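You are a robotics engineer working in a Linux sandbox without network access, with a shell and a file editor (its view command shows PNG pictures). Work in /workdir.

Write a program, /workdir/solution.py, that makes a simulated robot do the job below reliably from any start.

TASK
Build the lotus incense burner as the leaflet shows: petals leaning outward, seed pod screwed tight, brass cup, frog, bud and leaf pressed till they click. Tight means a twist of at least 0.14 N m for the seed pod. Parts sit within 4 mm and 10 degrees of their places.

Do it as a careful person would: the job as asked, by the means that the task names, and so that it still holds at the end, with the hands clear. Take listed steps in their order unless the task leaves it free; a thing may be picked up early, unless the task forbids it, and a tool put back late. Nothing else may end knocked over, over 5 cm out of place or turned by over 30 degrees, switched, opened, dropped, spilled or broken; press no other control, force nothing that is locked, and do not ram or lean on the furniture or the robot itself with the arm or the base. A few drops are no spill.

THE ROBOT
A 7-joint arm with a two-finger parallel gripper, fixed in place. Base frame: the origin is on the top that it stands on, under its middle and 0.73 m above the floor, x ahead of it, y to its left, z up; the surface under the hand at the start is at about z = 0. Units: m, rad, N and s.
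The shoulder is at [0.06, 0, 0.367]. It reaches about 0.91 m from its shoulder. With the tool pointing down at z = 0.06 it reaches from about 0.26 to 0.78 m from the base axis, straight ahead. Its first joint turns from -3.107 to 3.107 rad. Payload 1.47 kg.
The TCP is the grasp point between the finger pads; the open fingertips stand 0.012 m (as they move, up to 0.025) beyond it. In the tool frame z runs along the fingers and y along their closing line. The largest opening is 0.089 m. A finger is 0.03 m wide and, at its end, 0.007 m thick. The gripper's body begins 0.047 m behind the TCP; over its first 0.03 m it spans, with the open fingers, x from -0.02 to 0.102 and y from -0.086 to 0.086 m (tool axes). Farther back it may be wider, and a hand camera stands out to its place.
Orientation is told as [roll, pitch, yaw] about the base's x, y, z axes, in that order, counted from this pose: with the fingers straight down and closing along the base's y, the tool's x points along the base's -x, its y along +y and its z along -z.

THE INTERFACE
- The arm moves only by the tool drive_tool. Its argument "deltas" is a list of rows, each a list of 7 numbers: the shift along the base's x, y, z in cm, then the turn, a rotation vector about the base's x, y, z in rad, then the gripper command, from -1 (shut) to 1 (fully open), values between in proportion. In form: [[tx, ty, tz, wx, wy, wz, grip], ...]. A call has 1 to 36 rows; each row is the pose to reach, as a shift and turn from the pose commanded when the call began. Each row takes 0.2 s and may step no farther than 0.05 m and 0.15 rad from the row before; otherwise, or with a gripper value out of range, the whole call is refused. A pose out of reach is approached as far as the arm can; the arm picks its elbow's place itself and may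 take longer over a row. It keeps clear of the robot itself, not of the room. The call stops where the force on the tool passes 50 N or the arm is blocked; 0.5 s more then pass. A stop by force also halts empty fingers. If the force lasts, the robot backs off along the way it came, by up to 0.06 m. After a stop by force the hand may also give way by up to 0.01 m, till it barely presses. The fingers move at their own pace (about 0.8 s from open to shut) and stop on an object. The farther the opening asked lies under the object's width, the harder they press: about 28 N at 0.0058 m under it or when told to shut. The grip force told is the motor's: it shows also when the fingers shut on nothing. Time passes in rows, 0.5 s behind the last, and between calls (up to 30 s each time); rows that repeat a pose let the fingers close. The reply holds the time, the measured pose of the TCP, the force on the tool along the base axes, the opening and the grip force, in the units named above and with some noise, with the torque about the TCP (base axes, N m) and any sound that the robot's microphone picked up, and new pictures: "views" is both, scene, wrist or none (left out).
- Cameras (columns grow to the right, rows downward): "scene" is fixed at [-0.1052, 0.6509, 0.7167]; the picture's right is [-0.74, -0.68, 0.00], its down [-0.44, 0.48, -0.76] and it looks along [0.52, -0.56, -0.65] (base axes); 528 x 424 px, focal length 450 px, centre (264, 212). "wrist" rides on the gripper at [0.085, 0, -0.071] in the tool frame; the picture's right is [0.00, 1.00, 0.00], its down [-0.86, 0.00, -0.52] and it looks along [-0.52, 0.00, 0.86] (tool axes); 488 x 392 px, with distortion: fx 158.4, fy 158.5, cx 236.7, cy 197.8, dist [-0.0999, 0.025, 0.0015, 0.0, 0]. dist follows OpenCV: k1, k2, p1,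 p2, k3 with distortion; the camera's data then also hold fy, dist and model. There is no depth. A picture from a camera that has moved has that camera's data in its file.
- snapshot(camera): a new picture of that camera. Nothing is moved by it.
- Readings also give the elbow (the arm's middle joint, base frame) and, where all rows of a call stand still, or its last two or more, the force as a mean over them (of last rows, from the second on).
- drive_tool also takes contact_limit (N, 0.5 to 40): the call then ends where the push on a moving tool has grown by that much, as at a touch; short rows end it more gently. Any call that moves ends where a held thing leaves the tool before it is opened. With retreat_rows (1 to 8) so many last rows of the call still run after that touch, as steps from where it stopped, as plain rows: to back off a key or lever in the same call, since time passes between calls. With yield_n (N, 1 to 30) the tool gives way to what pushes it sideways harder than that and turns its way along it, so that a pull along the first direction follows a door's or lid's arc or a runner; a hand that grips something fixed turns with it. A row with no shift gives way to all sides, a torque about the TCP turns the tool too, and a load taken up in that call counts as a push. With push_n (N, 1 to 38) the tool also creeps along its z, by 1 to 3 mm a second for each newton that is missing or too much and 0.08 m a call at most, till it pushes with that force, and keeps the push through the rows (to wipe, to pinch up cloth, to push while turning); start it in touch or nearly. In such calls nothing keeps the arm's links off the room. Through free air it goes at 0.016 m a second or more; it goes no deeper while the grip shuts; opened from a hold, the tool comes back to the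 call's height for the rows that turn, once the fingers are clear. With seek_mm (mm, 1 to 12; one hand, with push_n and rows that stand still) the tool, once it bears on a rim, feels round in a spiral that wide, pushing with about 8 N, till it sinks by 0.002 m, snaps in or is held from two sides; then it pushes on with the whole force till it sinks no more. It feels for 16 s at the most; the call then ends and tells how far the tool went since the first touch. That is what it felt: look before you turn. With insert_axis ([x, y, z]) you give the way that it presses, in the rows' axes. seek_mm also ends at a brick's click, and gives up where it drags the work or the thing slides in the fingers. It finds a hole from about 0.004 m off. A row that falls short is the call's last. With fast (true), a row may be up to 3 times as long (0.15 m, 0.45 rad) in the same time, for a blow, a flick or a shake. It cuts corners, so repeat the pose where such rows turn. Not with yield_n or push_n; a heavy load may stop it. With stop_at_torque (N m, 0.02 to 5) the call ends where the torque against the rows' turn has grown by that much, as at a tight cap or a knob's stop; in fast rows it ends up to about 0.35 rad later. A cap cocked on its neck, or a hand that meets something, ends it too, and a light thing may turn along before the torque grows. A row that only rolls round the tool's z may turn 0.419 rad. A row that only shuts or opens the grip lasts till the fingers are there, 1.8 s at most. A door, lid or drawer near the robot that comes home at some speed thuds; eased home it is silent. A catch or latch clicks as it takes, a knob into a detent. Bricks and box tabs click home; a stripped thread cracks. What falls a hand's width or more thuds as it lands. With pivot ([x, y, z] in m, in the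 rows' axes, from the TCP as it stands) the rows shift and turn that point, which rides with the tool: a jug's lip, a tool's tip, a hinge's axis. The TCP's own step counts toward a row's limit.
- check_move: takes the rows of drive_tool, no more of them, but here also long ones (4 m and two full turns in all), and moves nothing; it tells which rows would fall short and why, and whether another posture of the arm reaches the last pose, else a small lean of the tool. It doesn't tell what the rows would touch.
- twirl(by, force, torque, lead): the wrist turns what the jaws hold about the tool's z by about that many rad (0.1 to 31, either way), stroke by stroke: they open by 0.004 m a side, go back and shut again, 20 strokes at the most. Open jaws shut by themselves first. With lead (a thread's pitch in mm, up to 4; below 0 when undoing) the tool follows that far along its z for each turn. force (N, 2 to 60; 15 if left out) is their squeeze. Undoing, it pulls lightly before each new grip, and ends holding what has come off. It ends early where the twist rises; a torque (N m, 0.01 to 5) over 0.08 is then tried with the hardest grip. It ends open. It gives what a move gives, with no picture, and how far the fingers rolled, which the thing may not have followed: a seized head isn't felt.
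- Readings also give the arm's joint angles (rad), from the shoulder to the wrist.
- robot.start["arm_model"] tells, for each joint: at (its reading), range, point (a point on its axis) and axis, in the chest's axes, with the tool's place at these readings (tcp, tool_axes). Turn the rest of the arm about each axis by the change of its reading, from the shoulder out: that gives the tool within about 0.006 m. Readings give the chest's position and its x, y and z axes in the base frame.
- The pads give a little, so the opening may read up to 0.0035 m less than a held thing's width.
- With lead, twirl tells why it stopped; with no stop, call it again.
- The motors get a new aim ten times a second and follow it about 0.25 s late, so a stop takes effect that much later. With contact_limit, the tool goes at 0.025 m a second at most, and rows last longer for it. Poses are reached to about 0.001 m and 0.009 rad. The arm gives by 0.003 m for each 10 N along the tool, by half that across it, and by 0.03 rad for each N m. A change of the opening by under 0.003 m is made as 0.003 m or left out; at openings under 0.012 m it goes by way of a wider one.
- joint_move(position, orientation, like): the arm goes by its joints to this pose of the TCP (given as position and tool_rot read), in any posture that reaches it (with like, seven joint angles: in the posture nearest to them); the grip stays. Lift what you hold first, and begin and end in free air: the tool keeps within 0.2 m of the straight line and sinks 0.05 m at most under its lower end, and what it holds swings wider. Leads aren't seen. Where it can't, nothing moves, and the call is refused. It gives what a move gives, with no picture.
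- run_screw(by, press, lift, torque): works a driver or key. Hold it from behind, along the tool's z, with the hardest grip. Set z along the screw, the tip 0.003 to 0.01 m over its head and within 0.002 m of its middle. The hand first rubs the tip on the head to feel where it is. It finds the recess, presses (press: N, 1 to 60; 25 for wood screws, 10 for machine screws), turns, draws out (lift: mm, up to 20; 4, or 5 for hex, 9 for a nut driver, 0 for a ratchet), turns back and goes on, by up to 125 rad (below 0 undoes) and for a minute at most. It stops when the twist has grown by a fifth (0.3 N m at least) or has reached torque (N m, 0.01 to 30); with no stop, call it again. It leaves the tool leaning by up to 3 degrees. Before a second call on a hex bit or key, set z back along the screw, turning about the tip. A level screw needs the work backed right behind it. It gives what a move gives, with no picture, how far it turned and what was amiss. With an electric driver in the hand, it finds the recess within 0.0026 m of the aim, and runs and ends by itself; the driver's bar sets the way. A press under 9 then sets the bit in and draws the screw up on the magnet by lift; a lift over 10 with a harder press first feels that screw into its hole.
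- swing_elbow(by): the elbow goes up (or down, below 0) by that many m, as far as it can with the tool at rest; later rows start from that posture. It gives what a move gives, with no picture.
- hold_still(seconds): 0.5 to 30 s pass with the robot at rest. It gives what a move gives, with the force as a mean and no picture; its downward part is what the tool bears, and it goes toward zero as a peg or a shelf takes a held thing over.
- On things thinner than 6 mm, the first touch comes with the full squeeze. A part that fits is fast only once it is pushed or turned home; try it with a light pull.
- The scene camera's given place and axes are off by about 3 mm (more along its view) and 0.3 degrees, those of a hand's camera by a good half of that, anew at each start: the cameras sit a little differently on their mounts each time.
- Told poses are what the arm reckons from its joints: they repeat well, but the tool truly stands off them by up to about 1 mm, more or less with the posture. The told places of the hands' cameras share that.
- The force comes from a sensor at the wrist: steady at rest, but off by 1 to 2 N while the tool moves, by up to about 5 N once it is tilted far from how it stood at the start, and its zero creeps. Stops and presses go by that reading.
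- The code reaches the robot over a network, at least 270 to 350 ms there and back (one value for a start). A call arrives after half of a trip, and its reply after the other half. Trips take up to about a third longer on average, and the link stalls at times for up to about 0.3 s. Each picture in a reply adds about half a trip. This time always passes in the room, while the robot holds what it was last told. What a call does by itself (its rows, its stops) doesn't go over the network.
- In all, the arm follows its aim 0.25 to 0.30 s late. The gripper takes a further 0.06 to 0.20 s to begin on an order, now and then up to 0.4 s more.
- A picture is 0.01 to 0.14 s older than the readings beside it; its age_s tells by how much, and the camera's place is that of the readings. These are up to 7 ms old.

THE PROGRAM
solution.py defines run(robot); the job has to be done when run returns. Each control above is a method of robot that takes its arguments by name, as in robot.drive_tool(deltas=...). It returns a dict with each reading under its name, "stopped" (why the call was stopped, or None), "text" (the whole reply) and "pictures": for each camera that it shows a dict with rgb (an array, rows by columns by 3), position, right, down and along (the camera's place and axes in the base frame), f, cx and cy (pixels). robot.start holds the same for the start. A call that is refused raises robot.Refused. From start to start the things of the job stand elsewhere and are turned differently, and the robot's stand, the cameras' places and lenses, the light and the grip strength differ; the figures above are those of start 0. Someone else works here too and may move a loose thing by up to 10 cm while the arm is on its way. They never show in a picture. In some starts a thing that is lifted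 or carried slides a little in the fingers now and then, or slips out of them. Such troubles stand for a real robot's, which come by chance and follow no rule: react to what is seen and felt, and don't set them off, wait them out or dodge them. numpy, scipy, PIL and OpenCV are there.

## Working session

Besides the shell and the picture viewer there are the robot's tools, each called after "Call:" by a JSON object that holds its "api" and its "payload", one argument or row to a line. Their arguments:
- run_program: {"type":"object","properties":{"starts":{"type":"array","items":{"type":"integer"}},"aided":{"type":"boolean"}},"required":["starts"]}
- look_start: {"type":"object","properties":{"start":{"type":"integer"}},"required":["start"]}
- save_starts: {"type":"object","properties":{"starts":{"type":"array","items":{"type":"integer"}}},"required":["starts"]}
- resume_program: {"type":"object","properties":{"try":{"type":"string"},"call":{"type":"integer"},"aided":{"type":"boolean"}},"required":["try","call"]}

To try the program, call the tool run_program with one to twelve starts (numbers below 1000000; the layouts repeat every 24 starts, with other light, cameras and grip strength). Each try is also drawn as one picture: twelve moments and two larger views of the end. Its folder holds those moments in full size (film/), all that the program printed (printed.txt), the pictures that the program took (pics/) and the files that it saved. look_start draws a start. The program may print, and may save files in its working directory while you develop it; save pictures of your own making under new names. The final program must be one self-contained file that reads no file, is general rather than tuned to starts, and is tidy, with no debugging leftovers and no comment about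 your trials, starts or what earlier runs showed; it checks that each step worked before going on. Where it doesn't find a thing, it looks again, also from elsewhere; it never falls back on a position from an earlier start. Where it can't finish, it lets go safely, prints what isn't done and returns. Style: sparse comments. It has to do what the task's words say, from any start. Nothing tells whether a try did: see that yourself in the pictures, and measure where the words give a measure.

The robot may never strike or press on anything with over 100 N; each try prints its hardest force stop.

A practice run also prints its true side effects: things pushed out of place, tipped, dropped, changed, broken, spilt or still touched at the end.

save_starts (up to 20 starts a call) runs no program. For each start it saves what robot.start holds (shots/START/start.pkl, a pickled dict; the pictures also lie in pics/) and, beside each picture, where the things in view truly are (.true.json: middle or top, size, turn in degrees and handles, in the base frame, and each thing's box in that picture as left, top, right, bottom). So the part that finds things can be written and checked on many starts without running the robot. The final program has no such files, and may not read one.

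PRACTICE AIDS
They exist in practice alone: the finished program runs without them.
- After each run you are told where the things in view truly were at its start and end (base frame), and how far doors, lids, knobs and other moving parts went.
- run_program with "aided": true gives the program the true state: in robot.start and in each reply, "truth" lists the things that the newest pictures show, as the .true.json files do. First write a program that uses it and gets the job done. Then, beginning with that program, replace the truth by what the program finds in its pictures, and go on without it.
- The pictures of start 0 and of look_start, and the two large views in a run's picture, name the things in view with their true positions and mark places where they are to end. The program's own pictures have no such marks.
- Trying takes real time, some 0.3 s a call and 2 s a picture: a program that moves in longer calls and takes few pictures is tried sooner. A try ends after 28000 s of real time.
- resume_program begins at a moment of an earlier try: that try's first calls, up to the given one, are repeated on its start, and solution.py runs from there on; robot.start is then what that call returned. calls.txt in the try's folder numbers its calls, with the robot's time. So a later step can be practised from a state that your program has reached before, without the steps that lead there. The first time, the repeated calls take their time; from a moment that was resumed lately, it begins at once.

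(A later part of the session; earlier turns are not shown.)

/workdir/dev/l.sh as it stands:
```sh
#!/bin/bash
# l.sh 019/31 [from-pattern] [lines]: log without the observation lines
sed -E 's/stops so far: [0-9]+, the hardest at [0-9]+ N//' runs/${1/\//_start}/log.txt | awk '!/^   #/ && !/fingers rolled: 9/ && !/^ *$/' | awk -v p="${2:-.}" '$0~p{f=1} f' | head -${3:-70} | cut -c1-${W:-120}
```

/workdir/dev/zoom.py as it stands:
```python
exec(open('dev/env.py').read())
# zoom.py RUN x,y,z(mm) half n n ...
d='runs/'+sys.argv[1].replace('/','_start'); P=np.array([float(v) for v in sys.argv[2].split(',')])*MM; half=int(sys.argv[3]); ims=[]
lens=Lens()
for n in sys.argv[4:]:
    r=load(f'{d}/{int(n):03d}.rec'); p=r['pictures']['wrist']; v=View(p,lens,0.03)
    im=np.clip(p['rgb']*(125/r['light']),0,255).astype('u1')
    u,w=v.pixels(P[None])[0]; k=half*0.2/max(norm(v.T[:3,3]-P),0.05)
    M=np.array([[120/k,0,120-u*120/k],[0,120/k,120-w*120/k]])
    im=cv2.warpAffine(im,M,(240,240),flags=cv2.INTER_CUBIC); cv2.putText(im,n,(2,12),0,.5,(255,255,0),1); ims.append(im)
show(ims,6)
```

Call:
{"api": "run_program", "payload": {
  "starts": [120,122,153,138,141,125,127,128,130,133,140,142]
}}

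```text
start 120: the simulator could not run this start; take another

start 122: the simulator could not run this start; take another

start 153: the simulator could not run this start; take another

start 138: the program ran to its end; ended at 2655 s after 1068 calls; force stops 0; side effects: none; picture: runs/042_start138/film.png
truly, at the start (base frame, m): lotus leaf dish middle [0.313, 0.178, 0.028], turned -88.0 degrees; small pink petal middle [0.275, -0.27, 0.005], turned -3.0 degrees; small pink petal middle [0.252, -0.184, 0.024], turned 128.0 degrees; small pink petal middle [0.308, -0.051, 0.039], turned 0.0 degrees; small pink petal middle [0.515, -0.126, 0.005], turned 110.0 degrees; large white petal middle [0.113, 0.528, 0.006], turned 127.0 degrees; large white petal middle [0.253, 0.581, 0.006], turned 161.0 degrees; large white petal middle [0.119, 0.289, 0.006], turned -86.0 degrees; large white petal middle [0.321, 0.482, 0.037], turned 0.0 degrees; large white petal middle [0.468, 0.453, 0.006], turned 63.0 degrees; incense cone middle [0.461, 0.265, 0.017], turned 36.0 degrees; seed pod middle [0.378, -0.025, 0.041], turned 90.0 degrees; brass incense cup middle [0.533, -0.092, 0.01], turned 35.0 degrees; lotus bud middle [0.378, -0.138, 0.066], turned -90.0 degrees; lotus leaf middle [0.56, 0.469, 0.015], turned -24.0 degrees; burner frog middle [0.383, 0.39, 0.036], turned -90.0 degrees
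truly, at the end (base frame, m): lotus leaf dish middle [0.311, 0.176, 0.028], turned -89.0 degrees; small pink petal middle [0.3, 0.142, 0.06], turned -107.0 degrees; small pink petal middle [0.275, 0.176, 0.06], turned -179.0 degrees; small pink petal middle [0.341, 0.196, 0.061], turned 37.0 degrees; small pink petal middle [0.34, 0.155, 0.06], turned -35.0 degrees; small pink petal middle [0.297, 0.21, 0.061], turned 109.0 degrees; large white petal middle [0.376, 0.177, 0.044], turned 1.0 degrees; large white petal middle [0.332, 0.115, 0.044], turned -71.0 degrees; large white petal middle [0.258, 0.214, 0.044], turned 145.0 degrees; large white petal middle [0.33, 0.238, 0.044], turned 73.0 degrees; large white petal middle [0.259, 0.137, 0.044], turned -143.0 degrees; incense cone middle [0.311, 0.176, 0.105], turned 3.0 degrees; seed pod middle [0.311, 0.176, 0.062], turned 114.0 degrees; brass incense cup middle [0.311, 0.176, 0.086], turned 161.0 degrees; lotus bud middle [0.388, 0.122, 0.072], turned -107.0 degrees; lotus leaf middle [0.386, 0.232, 0.056], turned 92.0 degrees

start 141: the program ran to its end; ended at 2581 s after 1079 calls; force stops 0; side effects: none; picture: runs/042_start141/film.png
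truly, at the start (base frame, m): lotus leaf dish middle [0.302, 0.132, 0.028], turned -82.0 degrees; small pink petal middle [0.238, -0.067, 0.039], turned 0.0 degrees; small pink petal middle [0.45, -0.072, 0.005], turned -60.0 degrees; small pink petal middle [0.467, -0.27, 0.005], turned -50.0 degrees; small pink petal middle [0.274, -0.253, 0.02], turned 98.0 degrees; small pink petal middle [0.487, -0.179, 0.005], turned 39.0 degrees; large white petal middle [0.044, 0.374, 0.006], turned -166.0 degrees; large white petal middle [0.152, 0.354, 0.006], turned 87.0 degrees; large white petal middle [0.25, 0.512, 0.022], turned -66.0 degrees; large white petal middle [0.4, 0.569, 0.006], turned -177.0 degrees; large white petal middle [0.321, 0.358, 0.037], turned 0.0 degrees; incense cone middle [0.47, 0.173, 0.017], turned -73.0 degrees; seed pod middle [0.378, -0.075, 0.041], turned 90.0 degrees; brass incense cup middle [0.606, -0.137, 0.01], turned -139.0 degrees; lotus bud middle [0.378, -0.188, 0.066], turned -90.0 degrees; lotus leaf middle [0.53, 0.445, 0.015], turned 19.0 degrees
truly, at the end (base frame, m): lotus leaf dish middle [0.299, 0.131, 0.028], turned -88.0 degrees; small pink petal middle [0.287, 0.165, 0.06], turned 110.0 degrees; small pink petal middle [0.329, 0.111, 0.06], turned -34.0 degrees; small pink petal middle [0.29, 0.096, 0.06], turned -106.0 degrees; small pink petal middle [0.328, 0.153, 0.06], turned 38.0 degrees; small pink petal middle [0.263, 0.128, 0.06], turned -178.0 degrees; large white petal middle [0.317, 0.193, 0.044], turned 74.0 degrees; large white petal middle [0.249, 0.091, 0.044], turned -142.0 degrees; large white petal middle [0.246, 0.167, 0.044], turned 146.0 degrees; large white petal middle [0.364, 0.134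, 0.044], turned 2.0 degrees; large white petal middle [0.322, 0.07, 0.044], turned -70.0 degrees; incense cone middle [0.3, 0.132, 0.105], turned -148.0 degrees; seed pod middle [0.299, 0.131, 0.062], turned 92.0 degrees; brass incense cup middle [0.299, 0.131, 0.086], turned -27.0 degrees; lotus bud middle [0.378, 0.079, 0.072], turned -80.0 degrees; lotus leaf middle [0.373, 0.189, 0.056], turned 34.0 degrees

start 125: the program ran to its end; ended at 3062 s after 1184 calls; force stops 0; side effects: none; picture: runs/042_start125/film.png
truly, at the start (base frame, m): lotus leaf dish middle [0.319, 0.181, 0.028], turned -90.0 degrees; small pink petal middle [0.339, -0.247, 0.005], turned -17.0 degrees; small pink petal middle [0.45, -0.123, 0.005], turned -120.0 degrees; small pink petal middle [0.16, -0.215, 0.005], turned 78.0 degrees; small pink petal middle [0.17, -0.134, 0.005], turned 62.0 degrees; small pink petal middle [0.471, -0.157, 0.005], turned -154.0 degrees; large white petal middle [0.241, 0.56, 0.023], turned -83.0 degrees; large white petal middle [0.246, 0.445, 0.037], turned 0.0 degrees; large white petal middle [0.295, 0.338, 0.024], turned 100.0 degrees; large white petal middle [0.152, 0.317, 0.006], turned -3.0 degrees; incense cone middle [0.473, 0.11, 0.017], turned -137.0 degrees; seed pod middle [0.378, -0.025, 0.041], turned 90.0 degrees; brass incense cup middle [0.459, 0.001, 0.01], turned 54.0 degrees; lotus bud middle [0.378, -0.138, 0.066], turned -90.0 degrees; lotus leaf middle [0.583, 0.463, 0.015], turned 62.0 degrees; burner frog middle [0.383, 0.39, 0.036], turned -90.0 degrees
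truly, at the end (base frame, m): lotus leaf dish middle [0.318, 0.181, 0.028], turned -94.0 degrees; small pink petal middle [0.304, 0.148, 0.06], turned -112.0 degrees; small pink petal middle [0.346, 0.158, 0.06], turned -40.0 degrees; small pink petal middle [0.282, 0.183, 0.06], turned 176.0 degrees; small pink petal middle [0.309, 0.216, 0.06], turned 104.0 degrees; small pink petal middle [0.348, 0.201, 0.06], turned 32.0 degrees; large white petal middle [0.333, 0.118, 0.044], turned -76.0 degrees; large white petal middle [0.263, 0.147, 0.044], turned -148.0 degrees; large white petal middle [0.342, 0.242, 0.044], turned 68.0 degrees; large white petal middle [0.268, 0.223, 0.044], turned 140.0 degrees; large white petal middle [0.383, 0.177, 0.044], turned -4.0 degrees; incense cone middle [0.318, 0.181, 0.105], turned -89.0 degrees; seed pod middle [0.318, 0.181, 0.062], turned 121.0 degrees; brass incense cup middle [0.318, 0.181, 0.086], turned 103.0 degrees; lotus bud middle [0.39, 0.121, 0.072], turned -70.0 degrees; lotus leaf middle [0.397, 0.231, 0.056], turned -56.0 degrees

start 127: the program ran to its end; ended at 2414 s after 978 calls; force stops 0; side effects: none; picture: runs/042_start127/film.png
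truly, at the start (base frame, m): lotus leaf dish middle [0.287, 0.198, 0.028], turned -90.0 degrees; small pink petal middle [0.361, -0.289, 0.005], turned -138.0 degrees; small pink petal middle [0.312, -0.211, 0.005], turned -162.0 degrees; small pink petal middle [0.531, -0.211, 0.005], turned 8.0 degrees; small pink petal middle [0.235, -0.215, 0.004], turned 167.0 degrees; small pink petal middle [0.442, -0.036, 0.005], turned -97.0 degrees; large white petal middle [0.106, 0.508, 0.006], turned 102.0 degrees; large white petal middle [0.259, 0.449, 0.037], turned -1.0 degrees; large white petal middle [0.1, 0.39, 0.006], turned 51.0 degrees; large white petal middle [0.541, 0.53, 0.006], turned 31.0 degrees; large white petal middle [0.333, 0.411, 0.037], turned -1.0 degrees; incense cone middle [0.453, -0.13, 0.017], turned -156.0 degrees; seed pod middle [0.356, -0.017, 0.041], turned 84.0 degrees; brass incense cup middle [0.439, 0.296, 0.01], turned 78.0 degrees; lotus bud middle [0.345, -0.13, 0.066], turned -96.0 degrees; lotus leaf middle [0.396, 0.517, 0.05], turned -91.0 degrees
truly, at the end (base frame, m): lotus leaf dish middle [0.287, 0.197, 0.028], turned -89.0 degrees; small pink petal middle [0.251, 0.197, 0.06], turned -179.0 degrees; small pink petal middle [0.316, 0.218, 0.06], turned 37.0 degrees; small pink petal middle [0.276, 0.231, 0.06], turned 109.0 degrees; small pink petal middle [0.316, 0.176, 0.06], turned -35.0 degrees; small pink petal middle [0.276, 0.162, 0.06], turned -107.0 degrees; large white petal middle [0.308, 0.135, 0.044], turned -71.0 degrees; large white petal middle [0.234, 0.234, 0.044], turned 145.0 degrees; large white petal middle [0.352, 0.198, 0.044], turned 1.0 degrees; large white petal middle [0.307, 0.259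, 0.044], turned 73.0 degrees; large white petal middle [0.235, 0.158, 0.044], turned -143.0 degrees; incense cone middle [0.287, 0.198, 0.105], turned -97.0 degrees; seed pod middle [0.287, 0.197, 0.062], turned 115.0 degrees; brass incense cup middle [0.287, 0.197, 0.086], turned 84.0 degrees; lotus bud middle [0.364, 0.143, 0.072], turned 17.0 degrees; lotus leaf middle [0.362, 0.253, 0.056], turned -107.0 degrees

start 128: the program ran to its end; ended at 3201 s after 1365 calls; force stops 0; side effects: none; picture: runs/042_start128/film.png
truly, at the start (base frame, m): lotus leaf dish middle [0.319, 0.119, 0.028], turned -92.0 degrees; small pink petal middle [0.325, -0.267, 0.005], turned 24.0 degrees; small pink petal middle [0.238, -0.135, 0.039], turned 0.0 degrees; small pink petal middle [0.511, -0.221, 0.005], turned -28.0 degrees; small pink petal middle [0.405, -0.295, 0.005], turned 29.0 degrees; small pink petal middle [0.292, -0.375, 0.005], turned -87.0 degrees; large white petal middle [0.47, 0.42, 0.006], turned 173.0 degrees; large white petal middle [0.352, 0.527, 0.006], turned -9.0 degrees; large white petal middle [0.108, 0.453, 0.006], turned -112.0 degrees; large white petal middle [0.485, 0.484, 0.006], turned -72.0 degrees; large white petal middle [0.321, 0.358, 0.037], turned 0.0 degrees; incense cone middle [0.443, -0.122, 0.017], turned -107.0 degrees; seed pod middle [0.378, -0.075, 0.041], turned 90.0 degrees; brass incense cup middle [0.45, -0.083, 0.01], turned -180.0 degrees; lotus bud middle [0.378, -0.188, 0.066], turned -90.0 degrees; lotus leaf middle [0.093, 0.358, 0.016], turned -102.0 degrees
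truly, at the end (base frame, m): lotus leaf dish middle [0.318, 0.118, 0.028], turned -91.0 degrees; small pink petal middle [0.348, 0.139, 0.06], turned 35.0 degrees; small pink petal middle [0.308, 0.152, 0.06], turned 107.0 degrees; small pink petal middle [0.282, 0.118, 0.06], turned 179.0 degrees; small pink petal middle [0.307, 0.084, 0.06], turned -109.0 degrees; small pink petal middle [0.347, 0.097, 0.06], turned -37.0 degrees; large white petal middle [0.339, 0.179, 0.044], turned 71.0 degrees; large white petal middle [0.337, 0.056, 0.044], turned -73.0 degrees; large white petal middle [0.266, 0.157, 0.044], turned 143.0 degrees; large white petal middle [0.383, 0.117, 0.044], turned -1.0 degrees; large white petal middle [0.265, 0.081, 0.044], turned -145.0 degrees; incense cone middle [0.318, 0.118, 0.105], turned -58.0 degrees; seed pod middle [0.318, 0.118, 0.062], turned 127.0 degrees; brass incense cup middle [0.318, 0.118, 0.086], turned -145.0 degrees; lotus bud middle [0.393, 0.061, 0.072], turned -53.0 degrees; lotus leaf middle [0.395, 0.171, 0.056], turned 106.0 degrees

start 130: the program ran to its end; ended at 2879 s after 1203 calls; force stops 0; side effects: none; picture: runs/042_start130/film.png
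truly, at the start (base frame, m): lotus leaf dish middle [0.34, 0.184, 0.028], turned -85.0 degrees; small pink petal middle [0.31, -0.254, 0.005], turned -144.0 degrees; small pink petal middle [0.238, -0.085, 0.039], turned 0.0 degrees; small pink petal middle [0.169, -0.19, 0.005], turned -118.0 degrees; small pink petal middle [0.491, -0.043, 0.005], turned 136.0 degrees; small pink petal middle [0.551, -0.143, 0.005], turned 71.0 degrees; large white petal middle [0.246, 0.519, 0.037], turned 0.0 degrees; large white petal middle [0.032, 0.463, 0.006], turned 86.0 degrees; large white petal middle [0.065, 0.345, 0.006], turned -24.0 degrees; large white petal middle [0.321, 0.482, 0.037], turned 0.0 degrees; large white petal middle [0.321, 0.408, 0.037], turned 0.0 degrees; incense cone middle [0.495, -0.142, 0.017], turned 17.0 degrees; seed pod middle [0.378, -0.025, 0.041], turned 90.0 degrees; brass incense cup middle [0.458, -0.05, 0.01], turned 80.0 degrees; lotus bud middle [0.378, -0.138, 0.066], turned -90.0 degrees; lotus leaf middle [0.475, 0.496, 0.015], turned -113.0 degrees
truly, at the end (base frame, m): lotus leaf dish middle [0.339, 0.183, 0.028], turned -86.0 degrees; small pink petal middle [0.366, 0.206, 0.06], turned 40.0 degrees; small pink petal middle [0.325, 0.216, 0.06], turned 112.0 degrees; small pink petal middle [0.303, 0.179, 0.06], turned -176.0 degrees; small pink petal middle [0.369, 0.164, 0.06], turned -32.0 degrees; small pink petal middle [0.33, 0.147, 0.06], turned -104.0 degrees; large white petal middle [0.364, 0.123, 0.044], turned -68.0 degrees; large white petal middle [0.403, 0.187, 0.044], turned 4.0 degrees; large white petal middle [0.284, 0.217, 0.044], turned 148.0 degrees; large white petal middle [0.289, 0.14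, 0.044], turned -140.0 degrees; large white petal middle [0.354, 0.246, 0.044], turned 76.0 degrees; incense cone middle [0.339, 0.183, 0.105], turned 135.0 degrees; seed pod middle [0.339, 0.183, 0.062], turned 132.0 degrees; brass incense cup middle [0.339, 0.183, 0.086], turned 20.0 degrees; lotus bud middle [0.419, 0.133, 0.072], turned 48.0 degrees; lotus leaf middle [0.41, 0.243, 0.056], turned 10.0 degrees

start 133: the program ran to its end; ended at 3521 s after 1513 calls; force stops 0; side effects: none; picture: runs/042_start133/film.png
truly, at the start (base frame, m): lotus leaf dish middle [0.325, 0.089, 0.028], turned -88.0 degrees; small pink petal middle [0.244, -0.326, 0.004], turned 132.0 degrees; small pink petal middle [0.274, -0.386, 0.005], turned -152.0 degrees; small pink petal middle [0.322, -0.139, 0.039], turned -6.0 degrees; small pink petal middle [0.485, -0.273, 0.005], turned 110.0 degrees; large white petal middle [0.246, 0.419, 0.037], turned 0.0 degrees; large white petal middle [0.131, 0.465, 0.006], turned 149.0 degrees; large white petal middle [0.139, 0.339, 0.006], turned 8.0 degrees; large white petal middle [0.321, 0.382, 0.037], turned 0.0 degrees; large white petal middle [0.321, 0.308, 0.037], turned 0.0 degrees; incense cone middle [0.473, 0.059, 0.017], turned 79.0 degrees; seed pod middle [0.394, -0.12, 0.041], turned 84.0 degrees; brass incense cup middle [0.459, -0.128, 0.01], turned 37.0 degrees; lotus bud middle [0.383, -0.233, 0.066], turned -96.0 degrees; lotus leaf middle [0.462, 0.374, 0.015], turned -114.0 degrees; burner frog middle [0.383, 0.29, 0.036], turned -90.0 degrees
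truly, at the end (base frame, m): lotus leaf dish middle [0.325, 0.089, 0.028], turned -88.0 degrees; small pink petal middle [0.353, 0.113, 0.06], turned 38.0 degrees; small pink petal middle [0.315, 0.055, 0.06], turned -106.0 degrees; small pink petal middle [0.313, 0.124, 0.06], turned 110.0 degrees; small pink petal middle [0.355, 0.069, 0.06], turned -34.0 degrees; small pink petal middle [0.289, 0.089, 0.06], turned -178.0 degrees; large white petal middle [0.274, 0.049, 0.044], turned -142.0 degrees; large white petal middle [0.343, 0.152, 0.044], turned 74.0 degrees; large white petal middle [0.39, 0.092, 0.044], turned 2.0 degrees; large white petal middle [0.271, 0.126, 0.044], turned 146.0 degrees; large white petal middle [0.347, 0.028, 0.044], turned -70.0 degrees; incense cone middle [0.309, 0.099, 0.05], turned -151.0 degrees; seed pod middle [0.325, 0.089, 0.062], turned 135.0 degrees; brass incense cup middle [0.325, 0.089, 0.086], turned 71.0 degrees; lotus bud middle [0.403, 0.037, 0.072], turned -80.0 degrees; lotus leaf middle [0.399, 0.147, 0.056], turned -30.0 degrees
Not done: the incense cone and the steps after it.

start 140: the program did not end by itself; ended at 403 s after 157 calls; force stops 0; side effects: none; picture: runs/042_start140/film.png
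truly, at the start (base frame, m): lotus leaf dish middle [0.352, -0.098, 0.028], turned -135.0 degrees; small pink petal middle [0.231, -0.18, 0.021], turned -131.0 degrees; small pink petal middle [0.096, -0.211, 0.039], turned -45.0 degrees; small pink petal middle [0.254, -0.403, 0.005], turned 1.0 degrees; small pink petal middle [0.036, -0.316, 0.021], turned 56.0 degrees; small pink petal middle [0.034, -0.377, 0.005], turned 30.0 degrees; large white petal middle [0.57, -0.07, 0.006], turned 157.0 degrees; large white petal middle [0.59, 0.188, 0.024], turned -106.0 degrees; large white petal middle [0.316, 0.175, 0.006], turned 171.0 degrees; large white petal middle [0.769, -0.002, 0.006], turned -25.0 degrees; large white petal middle [0.693, -0.032, 0.006], turned 58.0 degrees; incense cone middle [0.459, -0.205, 0.017], turned 57.0 degrees; seed pod middle [0.237, -0.269, 0.041], turned 45.0 degrees; brass incense cup middle [0.352, -0.465, 0.01], turned -175.0 degrees; lotus bud middle [0.156, -0.348, 0.066], turned -136.0 degrees; lotus leaf middle [0.518, 0.24, 0.026], turned -93.0 degrees
truly, at the end (base frame, m): lotus leaf dish middle [0.351, -0.098, 0.028], turned -135.0 degrees; small pink petal middle [0.231, -0.18, 0.021], turned -131.0 degrees; small pink petal middle [0.368, -0.066, 0.06], turned 63.0 degrees; small pink petal middle [0.254, -0.403, 0.005], turned 1.0 degrees; small pink petal middle [0.036, -0.316, 0.021], turned 56.0 degrees; small pink petal middle [0.034, -0.377, 0.005], turned 30.0 degrees; large white petal middle [0.57, -0.07, 0.006], turned 157.0 degrees; large white petal middle [0.59, 0.188, 0.024], turned -106.0 degrees; large white petal middle [0.316, 0.175, 0.006], turned 171.0 degrees; large white petal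 middle [0.769, -0.002, 0.006], turned -25.0 degrees; large white petal middle [0.693, -0.032, 0.006], turned 58.0 degrees; incense cone middle [0.459, -0.205, 0.017], turned 57.0 degrees; seed pod middle [0.351, -0.098, 0.062], turned 102.0 degrees; brass incense cup middle [0.351, -0.098, 0.086], turned -74.0 degrees; lotus bud middle [0.156, -0.349, 0.066], turned -136.0 degrees; lotus leaf middle [0.518, 0.24, 0.026], turned -93.0 degrees

start 142: the program ran to its end; ended at 2785 s after 1130 calls; force stops 0; side effects: none; picture: runs/042_start142/film.png
truly, at the start (base frame, m): lotus leaf dish middle [0.299, -0.107, 0.028], turned -131.0 degrees; small pink petal middle [0.316, -0.344, 0.005], turned -12.0 degrees; small pink petal middle [0.154, -0.529, 0.005], turned -53.0 degrees; small pink petal middle [0.025, -0.312, 0.039], turned -45.0 degrees; small pink petal middle [-0.027, -0.375, 0.005], turned -109.0 degrees; small pink petal middle [-0.076, -0.402, 0.005], turned 139.0 degrees; large white petal middle [0.47, 0.281, 0.006], turned -178.0 degrees; large white petal middle [0.574, -0.054, 0.006], turned 46.0 degrees; large white petal middle [0.683, -0.066, 0.006], turned 19.0 degrees; large white petal middle [0.679, 0.066, 0.006], turned -78.0 degrees; large white petal middle [0.48, 0.026, 0.037], turned -45.0 degrees; incense cone middle [0.241, -0.476, 0.017], turned -177.0 degrees; seed pod middle [0.214, -0.32, 0.041], turned 45.0 degrees; brass incense cup middle [0.034, -0.438, 0.01], turned 178.0 degrees; lotus bud middle [0.134, -0.4, 0.066], turned -135.0 degrees; lotus leaf middle [0.38, 0.114, 0.025], turned 171.0 degrees
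truly, at the end (base frame, m): lotus leaf dish middle [0.314, -0.11, 0.028], turned -134.0 degrees; small pink petal middle [0.282, -0.127, 0.06], turned -152.0 degrees; small pink petal middle [0.288, -0.085, 0.06], turned 136.0 degrees; small pink petal middle [0.33, -0.078, 0.06], turned 64.0 degrees; small pink petal middle [0.321, -0.146, 0.06], turned -80.0 degrees; small pink petal middle [0.35, -0.115, 0.06], turned -8.0 degrees; large white petal middle [0.361, -0.155, 0.044], turned -44.0 degrees; large white petal middle [0.304, -0.046, 0.044], turned 100.0 degrees; large white petal middle [0.372, -0.08, 0.044], turned 28.0 degrees; large white petal middle [0.286, -0.169, 0.044], turned -116.0 degrees; large white petal middle [0.25, -0.101, 0.044], turned 172.0 degrees; incense cone middle [0.314, -0.11, 0.105], turned -104.0 degrees; seed pod middle [0.314, -0.11, 0.062], turned 33.0 degrees; brass incense cup middle [0.314, -0.11, 0.086], turned -110.0 degrees; lotus bud middle [0.331, -0.203, 0.072], turned -114.0 degrees; lotus leaf middle [0.407, -0.124, 0.056], turned -13.0 degrees
```

```bash
cd /workdir; ls -d runs/042*; tail -5 runs/042_start140/log.txt; cat runs/042_start140/printed.txt | tail; tail -4 runs/042_start140/calls.txt | cut -c1-300; ls -la --time-style=full-iso runs/042_start*/log.txt runs/042_start*/film.png; free -m; df -h /workdir /tmp | tail -2; nproc; uptime; ps aux --sort=-%cpu | head -5 | cut -c1-200
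```

```text
runs/042_start120
runs/042_start122
runs/042_start125
runs/042_start127
runs/042_start128
runs/042_start130
runs/042_start133
runs/042_start138
runs/042_start140
runs/042_start141
runs/042_start142
runs/042_start153
   #55 h16.4 0.8,0.4 r 0.4,-1.1,0.0 s68 f86/134 F -0,0,0 
   #56 h1.3 0.2,-0.5 r -0.4,0.2,-0.0 s71 f81/105 F -0,0,1 L3
  seated #57 s0.83 m0.65/0.84 -0.0,-0.5,-0.2 r 0.3,1.8,0.3
TICK pink petal #57 c153 t394
#60 c158 t403 pink petal 16,-388,7 t69 y33 m0.87 v2
154 399.1 s joint_move
155 400.1 s drive_tool
156 402.2 s joint_move
157 403.2 s drive_tool
-rw-r--r-- 1 agent agent    1916 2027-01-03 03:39:47.503811239 +0000 runs/042_start120/log.txt
-rw-r--r-- 1 agent agent    1798 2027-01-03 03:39:44.454326351 +0000 runs/042_start122/log.txt
-rw-r--r-- 1 agent agent 1463825 1970-01-01 00:00:00.000000000 +0000 runs/042_start125/film.png
-rw-r--r-- 1 agent agent   18853 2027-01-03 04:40:56.131965976 +0000 runs/042_start125/log.txt
-rw-r--r-- 1 agent agent 1385622 1970-01-01 00:00:00.000000000 +0000 runs/042_start127/film.png
-rw-r--r-- 1 agent agent   16663 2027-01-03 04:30:41.483940051 +0000 runs/042_start127/log.txt
-rw-r--r-- 1 agent agent 1421720 1970-01-01 00:00:00.000000000 +0000 runs/042_start128/film.png
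-rw-r--r-- 1 agent agent   27579 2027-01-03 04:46:36.455980330 +0000 runs/042_start128/log.txt
-rw-r--r-- 1 agent agent 1431930 1970-01-01 00:00:00.000000000 +0000 runs/042_start130/film.png
-rw-r--r-- 1 agent agent   22299 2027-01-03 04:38:50.883960693 +0000 runs/042_start130/log.txt
-rw-r--r-- 1 agent agent 1374120 1970-01-01 00:00:00.000000000 +0000 runs/042_start133/film.png
-rw-r--r-- 1 agent agent   28056 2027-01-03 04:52:28.455995177 +0000 runs/042_start133/log.txt
-rw-r--r-- 1 agent agent 1440066 1970-01-01 00:00:00.000000000 +0000 runs/042_start138/film.png
-rw-r--r-- 1 agent agent   19067 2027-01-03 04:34:36.383949959 +0000 runs/042_start138/log.txt
-rw-r--r-- 1 agent agent 1458106 1970-01-01 00:00:00.000000000 +0000 runs/042_start140/film.png
-rw-r--r-- 1 agent agent    2291 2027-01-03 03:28:12.235561768 +0000 runs/042_start140/log.txt
-rw-r--r-- 1 agent agent 1421169 1970-01-01 00:00:00.000000000 +0000 runs/042_start141/film.png
-rw-r--r-- 1 agent agent   21800 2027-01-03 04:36:34.627954946 +0000 runs/042_start141/log.txt
-rw-r--r-- 1 agent agent 1410994 1970-01-01 00:00:00.000000000 +0000 runs/042_start142/film.png
-rw-r--r-- 1 agent agent   18007 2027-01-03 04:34:46.715950394 +0000 runs/042_start142/log.txt
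-rw-r--r-- 1 agent agent   14095 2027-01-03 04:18:43.295909759 +0000 runs/042_start153/log.txt
               total        used        free      shared  buff/cache   available
Mem:            3984         331        3701          13         151        3652
Swap:              0           0           0
/dev/vda        252G   14G   68G  17% /
/dev/vda        252G   14G   68G  17% /
2
 05:25:14 up 1 day, 11:58,  0 users,  load average: 0.00, 0.00, 0.23
USER       PID %CPU %MEM    VSZ   RSS TTY      STAT START   TIME COMMAND
root         1  0.3  0.3  66252 14192 ?        S<Ll Jan01   6:57 /process_api --firecracker-init --addr 0.0.0.0:2024 --max-ws-buffer-size 32768 --block-local-connections --log-vsock-port 5002 --contro
root     17610  0.2  0.0      0     0 ?        I    04:25   0:08 [kdamond.0]
root        51  0.2  0.0      0     0 ?        S    Jan01   4:26 [kswapd0]
```

```bash
cd /workdir; W=150 dev/l.sh 042/133 "incense cone" 70; for s in 138 141 125 127 128 130 133 142; do tail -1 runs/042_start$s/log.txt; done
```

```text
#500 c1208 t2902 incense cone 473,58,0 t0 y-44 m0.87 v2
  plan 2.1 dish 325,88,88 t0 y2 lean 8 8 pad -8,-0,23  in 1s
  held #503 w11.7 s0.86 -7.6,0.6,22.4 -1,-1,-1
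! #509 c1237 advance the incense cone slid in the fingers
  replan 0.1 dish 324,89,88 t0 y2 lean None 5 pad -1,1,21  out 0s
  seated #530 s0.40 m-0.04/0.87 0.1,-0.1,0.2 r 2.2,0.7,0.0
  seated #532 s0.46 m-0.02/-0.02 -0.4,-0.1,-1.2 r 0.5,-3.0,-0.4
! #532 forgot incense cone 326,88,88 t0 y2
! #532 c1278 advance the incense cone is not where it was
! #557 c1335 search_for the incense cone is nowhere to be seen
! #557 c1335 advance the incense cone is nowhere to be seen
! #584 c1393 search_for the incense cone is nowhere to be seen
! #584 c1393 advance the incense cone is nowhere to be seen
! #611 c1453 search_for the incense cone is nowhere to be seen
! #611 c1453 advance the incense cone is nowhere to be seen
! #636 c1509 search_for the incense cone is nowhere to be seen
! #636 c1509 advance the incense cone is nowhere to be seen
end 3521.0 cpu 403 mem 548
end 2654.9 cpu 346 mem 531
end 2581.2 cpu 303 mem 566
end 3062.0 cpu 495 mem 565
end 2414.0 cpu 350 mem 558
end 3201.2 cpu 376 mem 560
end 2879.1 cpu 362 mem 556
end 3521.0 cpu 403 mem 548
end 2784.6 cpu 303 mem 537
```

```bash
cd /workdir; cat src/70_plan.py
```

```text
# ---------------------------------------------------------------- choosing grips

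TIPPING, DROP = 75 * DEG, 12 * MM


def lead_in(T):
    """The poses by way of which the hand comes to T: raised, then drawn back."""
    back = T @ shift(0, 0, -0.04)
    return shift(0.045 * UP) @ back, back


def squared_up(kind, T, across=None):
    """A round part's pose, spun so that its y lies level, or along that line."""
    if not kind.round or (across is None and abs(T[2, 2]) > 0.97):
        return T
    return T @ yawed(heading(T[:3, :3].T @ (np.cross(UP, T[:3, 2]) if across is None else across)) - np.pi / 2)


def levelled(kind, T):
    """A rolled petal's pose as level fingers meet it, with the hold as low as the lower edge."""
    (hold, width), across = kind.holds[0], T[:3, 1]
    turn = unit(np.cross(across, across * LEVEL)) * abs(np.arcsin(across[2]))
    return shift(-width / 2 * abs(across[2]) * UP) @ about(put(T, hold), turn) @ T


class Grips:
    """All ways to hold a kind of part: turns of the hand about the hold, each with a choice of spots on the pads."""

    def __init__(self, kind, hold, width):
        self.kind, self.hold, self.width = kind, hold, width
        by_tab = hold[2] < 0
        spins = np.arange(0, 360, 20) * DEG if kind.spins else np.array([0.0])
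        leans = (np.arange(0, 181, 7.5) if kind.spins else np.arange(-120, 121, 6) + 180 * by_tab) * DEG
        spin, self.lean, side = lattice(spins, leans, (0, np.pi)).T
        self.turns = shift(self.hold) @ yawed(spin) @ pitched(self.lean) @ yawed(side) @ frame(TOOL_DOWN, (0, 0, 0))
        self.spins = len(spins) if kind.round else 1
        across, depth = lattice((0, 8, -8) if kind.round else (0, 4, -4, 7, -7, 10, -10, 11, -11),
                                (2.5, 3.2, 4, 5, 6, 8, 11, 14) if kind.spins or by_tab else (4, 5, 6, 8, 11, 14)).T
        self.offsets = np.c_[across * MM, 0 * across, depth * MM - fingertip(self.width)]
        self.cost = 0.012 * np.maximum(9 - depth, 0) ** 2 + 0.003 * np.abs(across)
        self.cost += (0.15 if kind.spins else 0.05) * np.maximum(np.abs(across) - 6, 0)
        self.turn_cost = (1.0 if kind.spins else 0.3) * np.abs(self.lean - np.pi * by_tab)
        if not kind.spins and not by_tab:
            eye = unit(put(self.turns, [CAMERA[:3, 3] - (0, 0, 0.015)])[:, 0] - kind.hold)
            self.turn_cost += np.exp(-(np.arccos(eye @ unit(kind.shape.meshes[0][-1, 0])) / (22 * DEG)) ** 2)
        self.landmarks = [hold, (hold + kind.shape.meshes[0][-1, 0]) / 2, hold * (0.5, 1, 0.5)]
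        self.wide = min(self.width + 9 * MM, WIDEST)
        self.taking, self.leaving = HandField(self.width, self.wide), HandField(self.width, self.width + 3 * MM)
        points, opened = kind.shape.points, HandField(self.wide, self.wide)
        side = np.abs(points[:, 1]) if not kind.spins else norm(points[:, :2], axis=1)
        wider = points[side > width / 2 + 1.5 * MM]
        own = [np.minimum(opened.room(put(T, points), self.offsets), self.taking.room(put(T, wider), self.offsets))
               for T in inv(self.turns[:2 * len(leans)])]
        self.fits = np.tile(np.array(own) > 2.5 * MM, (len(spins), 1))

    def only(self, in_tool):
        """The one grip in which a part is held."""
        one = copy(self)
        one.turns = yawed(np.arange(self.spins) * 20 * DEG) @ inv(squared_up(self.kind, in_tool, np.eye(3)[1]))
        one.lean = np.maximum(np.pi - tilt_of(one.turns) - 10 * DEG, 0)
        one.offsets, one.cost, one.turn_cost = np.zeros((1, 3)), np.zeros(1), np.zeros(self.spins)
        one.fits = np.ones((self.spins, 1), bool)
        return one

    def within(self, lean):
        """Which turns lean no farther than that, and let the camera see the foot of a stem past its head."""
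        count = len(self.turns) // self.spins
        good = np.abs(self.lean[:count]) <= lean + 1e-6
        if self.kind in (BUD, LEAF):
            head, width = self.kind.holds[0]
            eyes = put(self.turns[:count], [CAMERA[:3, 3] + self.offsets.mean(0)])[:, 0]
            good &= norm(eyes * LEVEL, axis=1) * head[2] > (width / 2 + 6 * MM) * eyes[:, 2]
        return good[:, None]

    def costs(self, T, space, near, field, allowed):
        """For the part at T the cost of each allowed grip, infinite where it can't be had, and the arm's postures."""
        poses, allowed = T @ self.turns, allowed & self.fits
        costs, postures = np.full(self.fits.shape, np.inf), np.zeros((len(poses), 7))
        i = np.flatnonzero(allowed.any(1) & (poses[:, 2, 2] < -0.2))
        if len(i):
            room, floor = space.hand_room(poses[i], self.offsets, field)
            free = allowed[i] & (room > 0.9 * MM) & (floor > -0.5 * MM)
            cost = 150 * np.maximum(6 * MM - room, 0) + 700 * np.maximum(2 * MM - room, 0)
            costs[i] = np.where(free, cost + 100 * np.maximum(3 * MM - floor, 0), np.inf)
            i = i[free.any(1)]
        if len(i):
            poses = poses[i] @ pose(at=self.offsets[(costs[i] + self.cost).argmin(1)])
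            postures[i], cost = space.approaches(poses, near)
            cost += self.turn_cost[i] / 2 + sum(0.6 * space.hides(point, poses) for point in put(T, self.landmarks))
            if field is self.leaving:
                cost += 50 * np.maximum(0.57 - unit(put(poses, [CAMERA[:3, 3]])[:, 0] - T[:3, 3])[:, 2], 0) ** 2
            costs[i] += cost[:, None]
        return costs, postures


class Options:
    """The grips that can be had on a part at one pose; a round part's spin is left free."""

    def __init__(self, grips, T, space, near, field, allowed=True):
        self.grips, self.T = grips, squared_up(grips.kind, T)
        allowed = np.broadcast_to(allowed, (len(grips.turns) // grips.spins, len(grips.offsets)))
        costs, self.postures = grips.costs(self.T, space, near, field, np.tile(allowed, (grips.spins, 1)))
        costs = costs.reshape(-1, *allowed.shape)
        self.costs, self.turn = costs.min(0), costs.argmin(0) * len(allowed) + np.arange(len(allowed))[:, None]
        self.open = np.isfinite(self.costs)

    def reach(self, grip):
        """The tool's pose in that grip, and the arm's posture on the way there."""
        turn = self.turn[grip]
        return self.T @ self.grips.turns[turn] @ shift(self.grips.offsets[grip[1]]), self.postures[turn]


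class Plan:
    """A grip that takes a part to a site, from where it is or else from the hand."""

    def __init__(self, take, leave, site, extra):
        costs = leave.costs + leave.grips.cost + (take.costs if take else 0)
        grip = np.unravel_index(costs.argmin(), costs.shape)
        self.cost, self.site, self.grips = costs.min() + extra, site, leave.grips
        self.take, self.leave = take and take.reach(grip), leave.reach(grip)


def cheapest(plans):
    return min(plans, key=lambda plan: plan.cost)


class Planner:
    """Finds the next move of a part toward the dish: straight there, into a rack for a new grip, or to a free spot."""

    def __init__(self, clutter, step, part, near):
        self.world, self.space, self.step, self.part, self.near = clutter.world, clutter.space(part), step, part, near
        self.kind, self.grips = part.kind, step.grips[0]
        self.ends = self.endings(self.grips)
        self.stands = self.tab_grips = None

    def taking(self, grips, T, allowed=True):
        return Options(grips, T, self.space, self.near, grips.taking, allowed)

    def leaving(self, grips, T, allowed=True):
        return Options(grips, T, self.space, self.near, grips.leaving, allowed)

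    def endings(self, grips):
        """The grips that can be had at each empty seat; there are none where another part has fallen on it."""
        points = thinned(self.kind.shape.points, 4 * MM)
        others = [put(part.T, points) for part in self.world.loose(self.kind) if part is not self.part]
        others = cKDTree(np.vstack([-UP, *others]))
        allowed = grips.within(self.step.lean)
        return [self.leaving(grips, site.T, allowed & (others.query(put(site.T, points))[0].min() > 5 * MM))
                for site in self.step.sites]

    def direct(self, take, ends):
        """The best move into the dish, where the hardest seats come first."""
        return cheapest(Plan(take, end, site, -1.3 * min(best.costs.min(), 5))
                        for end, best, site in zip(ends, self.ends, self.step.sites))

    def is_free(self, T):
        points = put(T, thinned(self.kind.shape.points, 5 * MM))
        points = points[points[:, 2] > self.world.ground(points) + 8 * MM]
        return self.space.others.query(points)[0].min() > 7 * MM

    def holders(self):
        """The free slots or holes of the racks that take the part, each with the cost of going on from there."""
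        if self.stands is None:
            others = [put(T, shape.points) for shape, T in self.world.covers(self.part)]
            ending, self.stands = np.any([end.open for end in self.ends], 0), []
            for site in self.world.slots(self.kind):
                is_covered = any(norm((points - site.T[:3, 3]) * LEVEL, axis=1).min() < 0.011 for points in others)
                if self.is_free(site.T) and not is_covered:
                    onward = self.direct(self.taking(self.grips, site.T, ending), self.ends).cost
                    if np.isfinite(onward):
                        stand = self.leaving(self.grips, site.T, self.grips.within(np.pi))
                        self.stands.append((site, stand, onward + (7 if self.kind.spins else 1.5)))
        return self.stands

    def short_way(self, take):
        """The best move to the dish or a rack."""
        return cheapest([self.direct(take, self.ends)]
                        + [Plan(take, stand, site, onward) for site, stand, onward in self.holders()])

    def room(self, places, above):
        """The level distance of the places from all that rises over that height."""
        things = np.vstack([self.space.rough, self.space.fine])
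        return cKDTree(things[(things[:, 2] > above) & (things[:, 2] < 0.12)] * LEVEL).query(places * LEVEL)[0]

    def spots(self, count):
        """Roomy flat places between the things of the job."""
        world, size = self.world, self.kind.shape.size
        side = np.arange(-0.5, 0.5, 0.015)
        places = lattice(side, side, [0]) + world.dish.T[:3, 3] * LEVEL
        places = places[(world.outside(places) < -0.02) & (norm(places - world.dish.T[:3, 3], axis=1) > 0.14)]
        places[:, 2] = world.ground(places)
        ring = places[:, None] + polar(np.arange(12) * np.pi / 6, size + 0.012)
        places = places[(world.ground(ring) == places[:, 2:]).all(1) & world.in_reach(places)]
        room = np.where(places[:, 2] > 0, self.room(places, RACK_TOP + MM), self.room(places, 2 * MM))
        merit = np.minimum(room, 0.1) - 0.3 * np.abs(norm(places - world.chain.foot, axis=1) - 0.42)
        chosen = []
        for i in np.argsort(-merit):
            if room[i] > size + 0.01 and all(norm(places[i] - other) > 0.07 for other in chosen):
                chosen.append(places[i])
        return chosen[:count]

    def turnings(self, spot):
        """The grips on a petal's tab in which it can be stood on its tip, leaning so that it falls onto its back."""
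        if self.tab_grips is None:
            leaning = self.kind.resting(self.kind.lies[0] + TIPPING, DROP)
            poses = shift(spot) @ yawed(np.arange(0, 360, 40) * DEG) @ leaning
            self.tab_grips = np.any([self.leaving(self.step.grips[1], T).costs < 6 for T in poses], 0)
        return self.tab_grips

    def onward(self, at, tilt):
        """The cost of going on from a pose of rest."""
        T = at @ self.kind.resting(tilt)
        takes = [self.taking(grips, T) for grips in self.step.grips]
        longer = min(take.costs.min() for take in takes) + 12 + 4 * abs(tilt)
        if tilt < 0 and not self.kind.spins:
            longer = 17 + np.where(self.turnings(at[:3, 3]), takes[1].costs, 15).min()
        return min(self.short_way(takes[0]).cost, longer)

    def restings(self, grips, take):
        """Plans that set the part down elsewhere; a petal may also be left to tip over onto its back."""
        kind, found = self.kind, []
        ways = [[(tilt, tilt, 1.5 * MM)] for tilt in kind.lies]
        if not kind.spins:
            ways[0] += [(tilt * DEG, kind.lies[0], 1.5 * MM) for tilt in (40, 95, 20, 110, 8)]
            ways[0] += [(kind.lies[0] + TIPPING, kind.lies[0], DROP)]
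        for spot in self.spots(4) if take is None or take.open.any() else []:
            for way in ways:
                for turn in np.arange(0, 1 if kind.round and abs(np.sin(way[0][0])) < 0.1 else 360, 40) * DEG:
                    at = shift(spot) @ yawed(turn)
                    for left, rest, height in way:
                        site = Site(None, at @ kind.resting(left, height), 0)
                        plan = Plan(take, self.leaving(grips, site.T, take.open if take else True), site, left != rest)
                        if np.isfinite(plan.cost):
                            plan.cost += 2 + self.onward(at, rest)
                            found.append(plan)
                            break
            if any(plan.cost < 9 for plan in found):
                break
        return found

    def plan(self):
        """The best next move for the part from where it is."""
        T = self.part.T
        takes = [self.taking(self.grips, T)]
        if not self.kind.spins and 0.1 < abs(T[2, 1]) < 0.4:
            takes.append(self.taking(self.grips, levelled(self.kind, T)))
        best = self.direct(takes[0], self.ends)
        for take, enough in zip(takes, (2, 7)):
            if best.cost > enough and take.open.any():
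                best = cheapest([best, self.short_way(take)])
        for take in takes + [self.taking(grips, T) for grips in self.step.grips[1:] if best.cost > 7]:
            if best.cost > 7:
                best = cheapest([best, *self.restings(take.grips, take)])
        return best if np.isfinite(best.cost) else None

    def replan(self, grips, in_tool, is_hopeless):
        """The best next move for the part as it is held; from a hopeless grip it is only set down."""
        grips = grips.only(in_tool)
        if is_hopeless:
            return min(self.restings(grips, None), key=lambda plan: plan.cost, default=None)
        best = self.direct(None, self.endings(grips))
        if best.cost > 1:
            best = cheapest([best] + [Plan(None, self.leaving(grips, site.T, grips.within(np.pi)), site, onward)
                                      for site, _, onward in self.holders()])
        if best.cost > 7:
            best = cheapest([best, *self.restings(grips, None)])
        return best if np.isfinite(best.cost) else None

    def openness(self):
        """The part's points, level shifts of it by way and length, and how well each brings it into the open."""
        world, heart, foot = self.world, self.part.heart, self.world.chain.foot
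        points = put(self.part.T, thinned(self.kind.shape.points, 4 * MM))
        shifts = polar(np.arange(0, 360, 7.5)[:, None] * DEG, np.arange(0, 0.121, 0.006))
        room = self.room(points + shifts[..., None, :], world.ground(points).min() + 6 * MM)
        touching = (room < 3 * MM).mean(-1)
        merit = np.minimum(room.min(-1), 0.03) + 0.3 * np.minimum(self.room(heart + shifts, 0.05), 0.08)
        merit -= 0.1 * norm(shifts, axis=-1) + 0.05 * np.abs(norm(heart + shifts - foot, axis=-1) - 0.42)
        merit += world.random.normal(0, 1.5 * MM * (self.part.troubles - 1), (len(shifts), 1))
        barred = (touching > touching[:, :1] + 0.02) | (world.outside(heart + shifts, True) > 0.02)
        merit[np.logical_or.accumulate(barred, axis=1)] = -1
        return points, shifts, merit

    def shove(self):
        """How the shut fingers can push a hemmed-in part along the top: tool pose, posture and shift."""
        (points, shifts, merit), heart = self.openness(), self.part.heart
        floor, merit, shifts = self.world.ground(points).min(), merit[:, 6:], shifts[:, 6:]
        for i in np.argsort(-merit.max(1))[:(merit.max(1) > -1).sum()]:
            way = shifts[i, merit[i].argmax()]
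            line = shift(heart * LEVEL + floor * UP) @ yawed(heading(way))
            along, across, _ = put(inv(line), points).T
            starts = put(line, lattice([along[np.abs(across) < 0.022].min() - 0.013], (0, 6 * MM, -6 * MM), [2 * MM]))
            starts = starts[(self.room(starts, floor + 6 * MM) > 9 * MM) & (self.world.ground(starts) == floor)]
            reach = len(starts) and self.reach_down(starts, 0, 40, [way + 6 * MM * unit(way)], 7 * MM,
                                                    heading(way) + np.multiply((90, -90), DEG))
            if reach:
                return reach
        return None

    def drag(self):
        """How the shut fingers can draw a hemmed-in part into the open: tool pose, posture and shift."""
        (points, shifts, merit), heart = self.openness(), self.part.heart
        touch = heart * LEVEL + points[norm((points - heart) * LEVEL, axis=1) < 0.012, 2].max() * UP
        merit -= 0.02 * np.abs(unit(shifts[:, -1:]) @ self.part.T[:3, 1]) * (not self.kind.spins)
        shifts, merit, pulls = shifts[:, 3:].reshape(-1, 3), merit[:, 3:].ravel(), []
        for pull in shifts[np.argsort(-merit)[:(merit > -1).sum()]]:
            if len(pulls) < 16 and all(norm(pull - other) > 0.018 for other in pulls):
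                pulls.append(pull)
        grips = self.step.grips[-1 if tilt_of(self.part.T) > 100 * DEG else 0]
        pulls.sort(key=lambda pull: np.clip(self.taking(grips, shift(pull) @ self.part.T).costs.min(), 2, 9) // 2)
        return self.reach_down([touch], 0, 50, pulls, 0.013)

    def elbow_room(self):
        """A short shift of the dish that takes its peg away from the robot's column, as far as there is room."""
        world = self.world
        centre, peg = world.dish.T[:3, 3], put(world.dish.T, np.multiply((*PEG, 0), MM)) * LEVEL - world.chain.foot
        shifts = polar(heading(peg) + np.arange(-45, 46, 15)[:, None] * DEG, np.arange(0, 0.037, 0.004)).reshape(-1, 3)
        things = np.vstack([self.space.rough, self.space.fine]) * LEVEL
        things = cKDTree(things[norm(things - centre * LEVEL, axis=1) > 0.122])
        room = things.query((centre + shifts) * LEVEL)[0]
        merit = np.minimum(norm(peg + shifts, axis=1), 0.195) - 0.3 * norm(shifts, axis=1)
        return shifts[np.where(room >= min(room[0], 0.13), merit, -1).argmax()]

    def reach_down(self, points, opening, lean, onwards, edge=0.0, yaws=np.arange(0, 360, 15) * DEG):
        """The handiest tool pose with the fingertips at one of the points, and its posture.

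        Leaning fingertips get there with a spot that is by edge nearer to their lower edge. With the two comes the
        first of the onward shifts for which the hand has room.
        """
        turns = (yawed(yaws)[:, None] @ pitched(np.arange(-lean, lean + 1, 10) * DEG)).reshape(-1, 4, 4)
        poses = (pose(at=np.array(points))[:, None] @ turns @ frame(TOOL_DOWN, (0, 0, 0))).reshape(-1, 4, 4)
        slope, field = poses[:, 2, 0].round(3), HandField(opening, opening)
        poses = poses @ pose(at=np.outer(np.sign(slope), (edge, 0, 0)) - fingertip(opening) * UP)
        poses[:, 2, 3] += (0.015 - edge) * np.abs(slope) * (edge > 0)
        postures, costs = self.space.approaches(poses, self.near)
        costs += 8 * (np.pi - tilt_of(poses)) + 0.2 * (np.arange(len(poses)) >= len(turns))
        for onward in onwards:
            i, room = np.flatnonzero(np.isfinite(costs)), np.full(len(poses), np.inf)
            for share in (0, 1, 0.5, 0.25, 0.75)[:3 if norm(onward) < 0.04 else 5]:
                if len(i):
                    rooms = self.space.hand_room(shift(share * onward) @ poses[i], np.zeros((1, 3)), field)
                    room[i] = np.minimum(room[i], np.minimum(rooms[0], rooms[1] + 2 * MM)[:, 0])
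                    i = i[room[i] > 2 * MM]
                    if share == 0:
                        costs[np.setdiff1d(np.arange(len(costs)), i)] = np.inf
            if len(i):
                best = i[np.argmin(costs[i] + 200 * np.maximum(0.01 - room[i], 0))]
                return poses[best], postures[best], onward
        return None
```

```bash
cd /workdir; export OMP_NUM_THREADS=1; grep -n "^#\|TICK\|REVIEW" runs/042_start153/log.txt | sed -n '1,3p'; sed -n '/frog/,$p' runs/042_start153/log.txt | cut -c1-170 | head -50; echo; for f in runs/03[168]_start*/log.txt runs/042_start*/log.txt; do sed -n '/^#[0-9]* c[0-9]* t[0-9]* incense/,/TICK inc/p' $f | grep " L[359]$" | awk -v f=$f 'BEGIN{printf "%s ", substr(f,6,12)}{printf "%s(%s) ",$2,$3}END{print ""}' | cut -c1-150; done | awk 'NF>1'; python dev/zoom.py 042/133 325,89,100 28 505 506 507 508 509 513 514 516 518 521 522 524 526 528 529 530
```

```text
2:#16 c39 t87 seed pod 318,-168,20 t1 y33 m0.88 v2
11:#28 c66 t139 seed pod 269,41,45 t1 y-4 m0.71 v2
17:TICK seed pod #32 c93 t262
#294 c912 t2063 frog 333,241,20 t1 y-179 m0.80 v4
  plan -0.0 dish 212,63,11 t0 y172 lean 1 0 pad 7,0,22  in 1s
  held #297 w33.9 s0.39 6.7,0.1,21.3 -1,-2,0
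  refused 326,240,190 > 436,206,279 q 97,-31,-28,272,139,-8,-66
  refused 436,206,279 > 377,97,238 q 113,-39,-46,276,207,-43,-134
   #298 h79.5 0.8,-0.3 r 0.7,-2.2,-0.1 s31 f99/5 F 0,-0,-1 
! #298 c931 advance the place is out of reach
  replan 3.4 dish 212,62,12 t0 y172 lean None 2 pad 7,0,21  in 0s
   #300 h79.6 0.2,0.2 r -0.0,-0.0,0.0 s26 f99/5 F 0,0,-0 
! #300 c938 advance the place is out of reach
  replan 5.6 dish 212,62,12 t0 y172 lean None 2 pad 7,-0,21  in 0s
   #302 h79.4 0.0,-0.4 r 0.1,-0.0,0.1 s26 f99/5 F 0,0,-0 
! #302 c954 advance the place is out of reach

031_start78/ h8.3(0.2,0.5) h0.4(-0.6,-1.1) 
031_start83/ h-0.1(-0.5,0.3) 
031_start84/ h-0.1(0.7,-0.1) 
031_start86/ h0.3(-0.8,-0.4) 
031_start87/ h0.7(0.4,0.5) 
036_start103 h0.6(0.0,0.5) 
036_start104 h-0.0(-0.7,-0.8) 
036_start109 h2.1(0.7,-0.4) h-0.9(0.7,-0.3) 
036_start88/ h0.2(0.2,0.4) 
036_start89/ h0.4(1.1,-0.2) 
036_start91/ h7.2(1.1,0.5) h7.0(-0.2,0.8) h6.8(-0.3,0.9) h-0.6(-0.2,-0.5) 
036_start94/ h-0.4(-0.0,-0.4) 
036_start95/ h0.5(0.5,0.0) 
038_start100 h0.7(0.6,0.5) 
038_start101 h0.3(0.2,0.2) 
038_start102 h7.6(0.2,0.5) h0.5(-0.2,-0.5) 
038_start106 h2.0(0.2,0.3) h2.0(0.4,0.3) 
038_start114 h6.8(0.0,-0.4) h6.6(0.0,-0.8) h7.3(0.7,0.6) h7.2(-1.4,0.3) h7.1(-1.1,0.5) h-0.9(-0.4,-1.1) 
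038_start116 h7.6(0.5,-0.3) h0.8(-0.3,0.2) 
038_start117 h7.4(1.0,-0.7) h-0.6(-0.6,-0.4) 
038_start97/ h0.7(0.7,0.0) 
038_start99/ h0.4(0.1,-0.1) 
042_start125 h0.8(0.4,-0.0) 
042_start127 h0.2(0.3,0.5) 
042_start128 h0.5(0.2,0.5) 
042_start130 h0.7(0.8,0.2) 
042_start133 h6.6(0.5,-0.2) h6.7(0.6,-0.1) h4.2(1.2,0.1) h4.3(1.0,0.1) h4.2(1.2,0.4) h4.0(1.0,0.2) h4.1(0.5,0.2) h3.9(1.3,0.1) h10.7(2.4,0.9) h9.3(0.5
042_start138 h0.4(0.1,-0.4) 
042_start141 h0.2(0.3,0.5) 
042_start142 h0.0(-0.2,0.0) 
```

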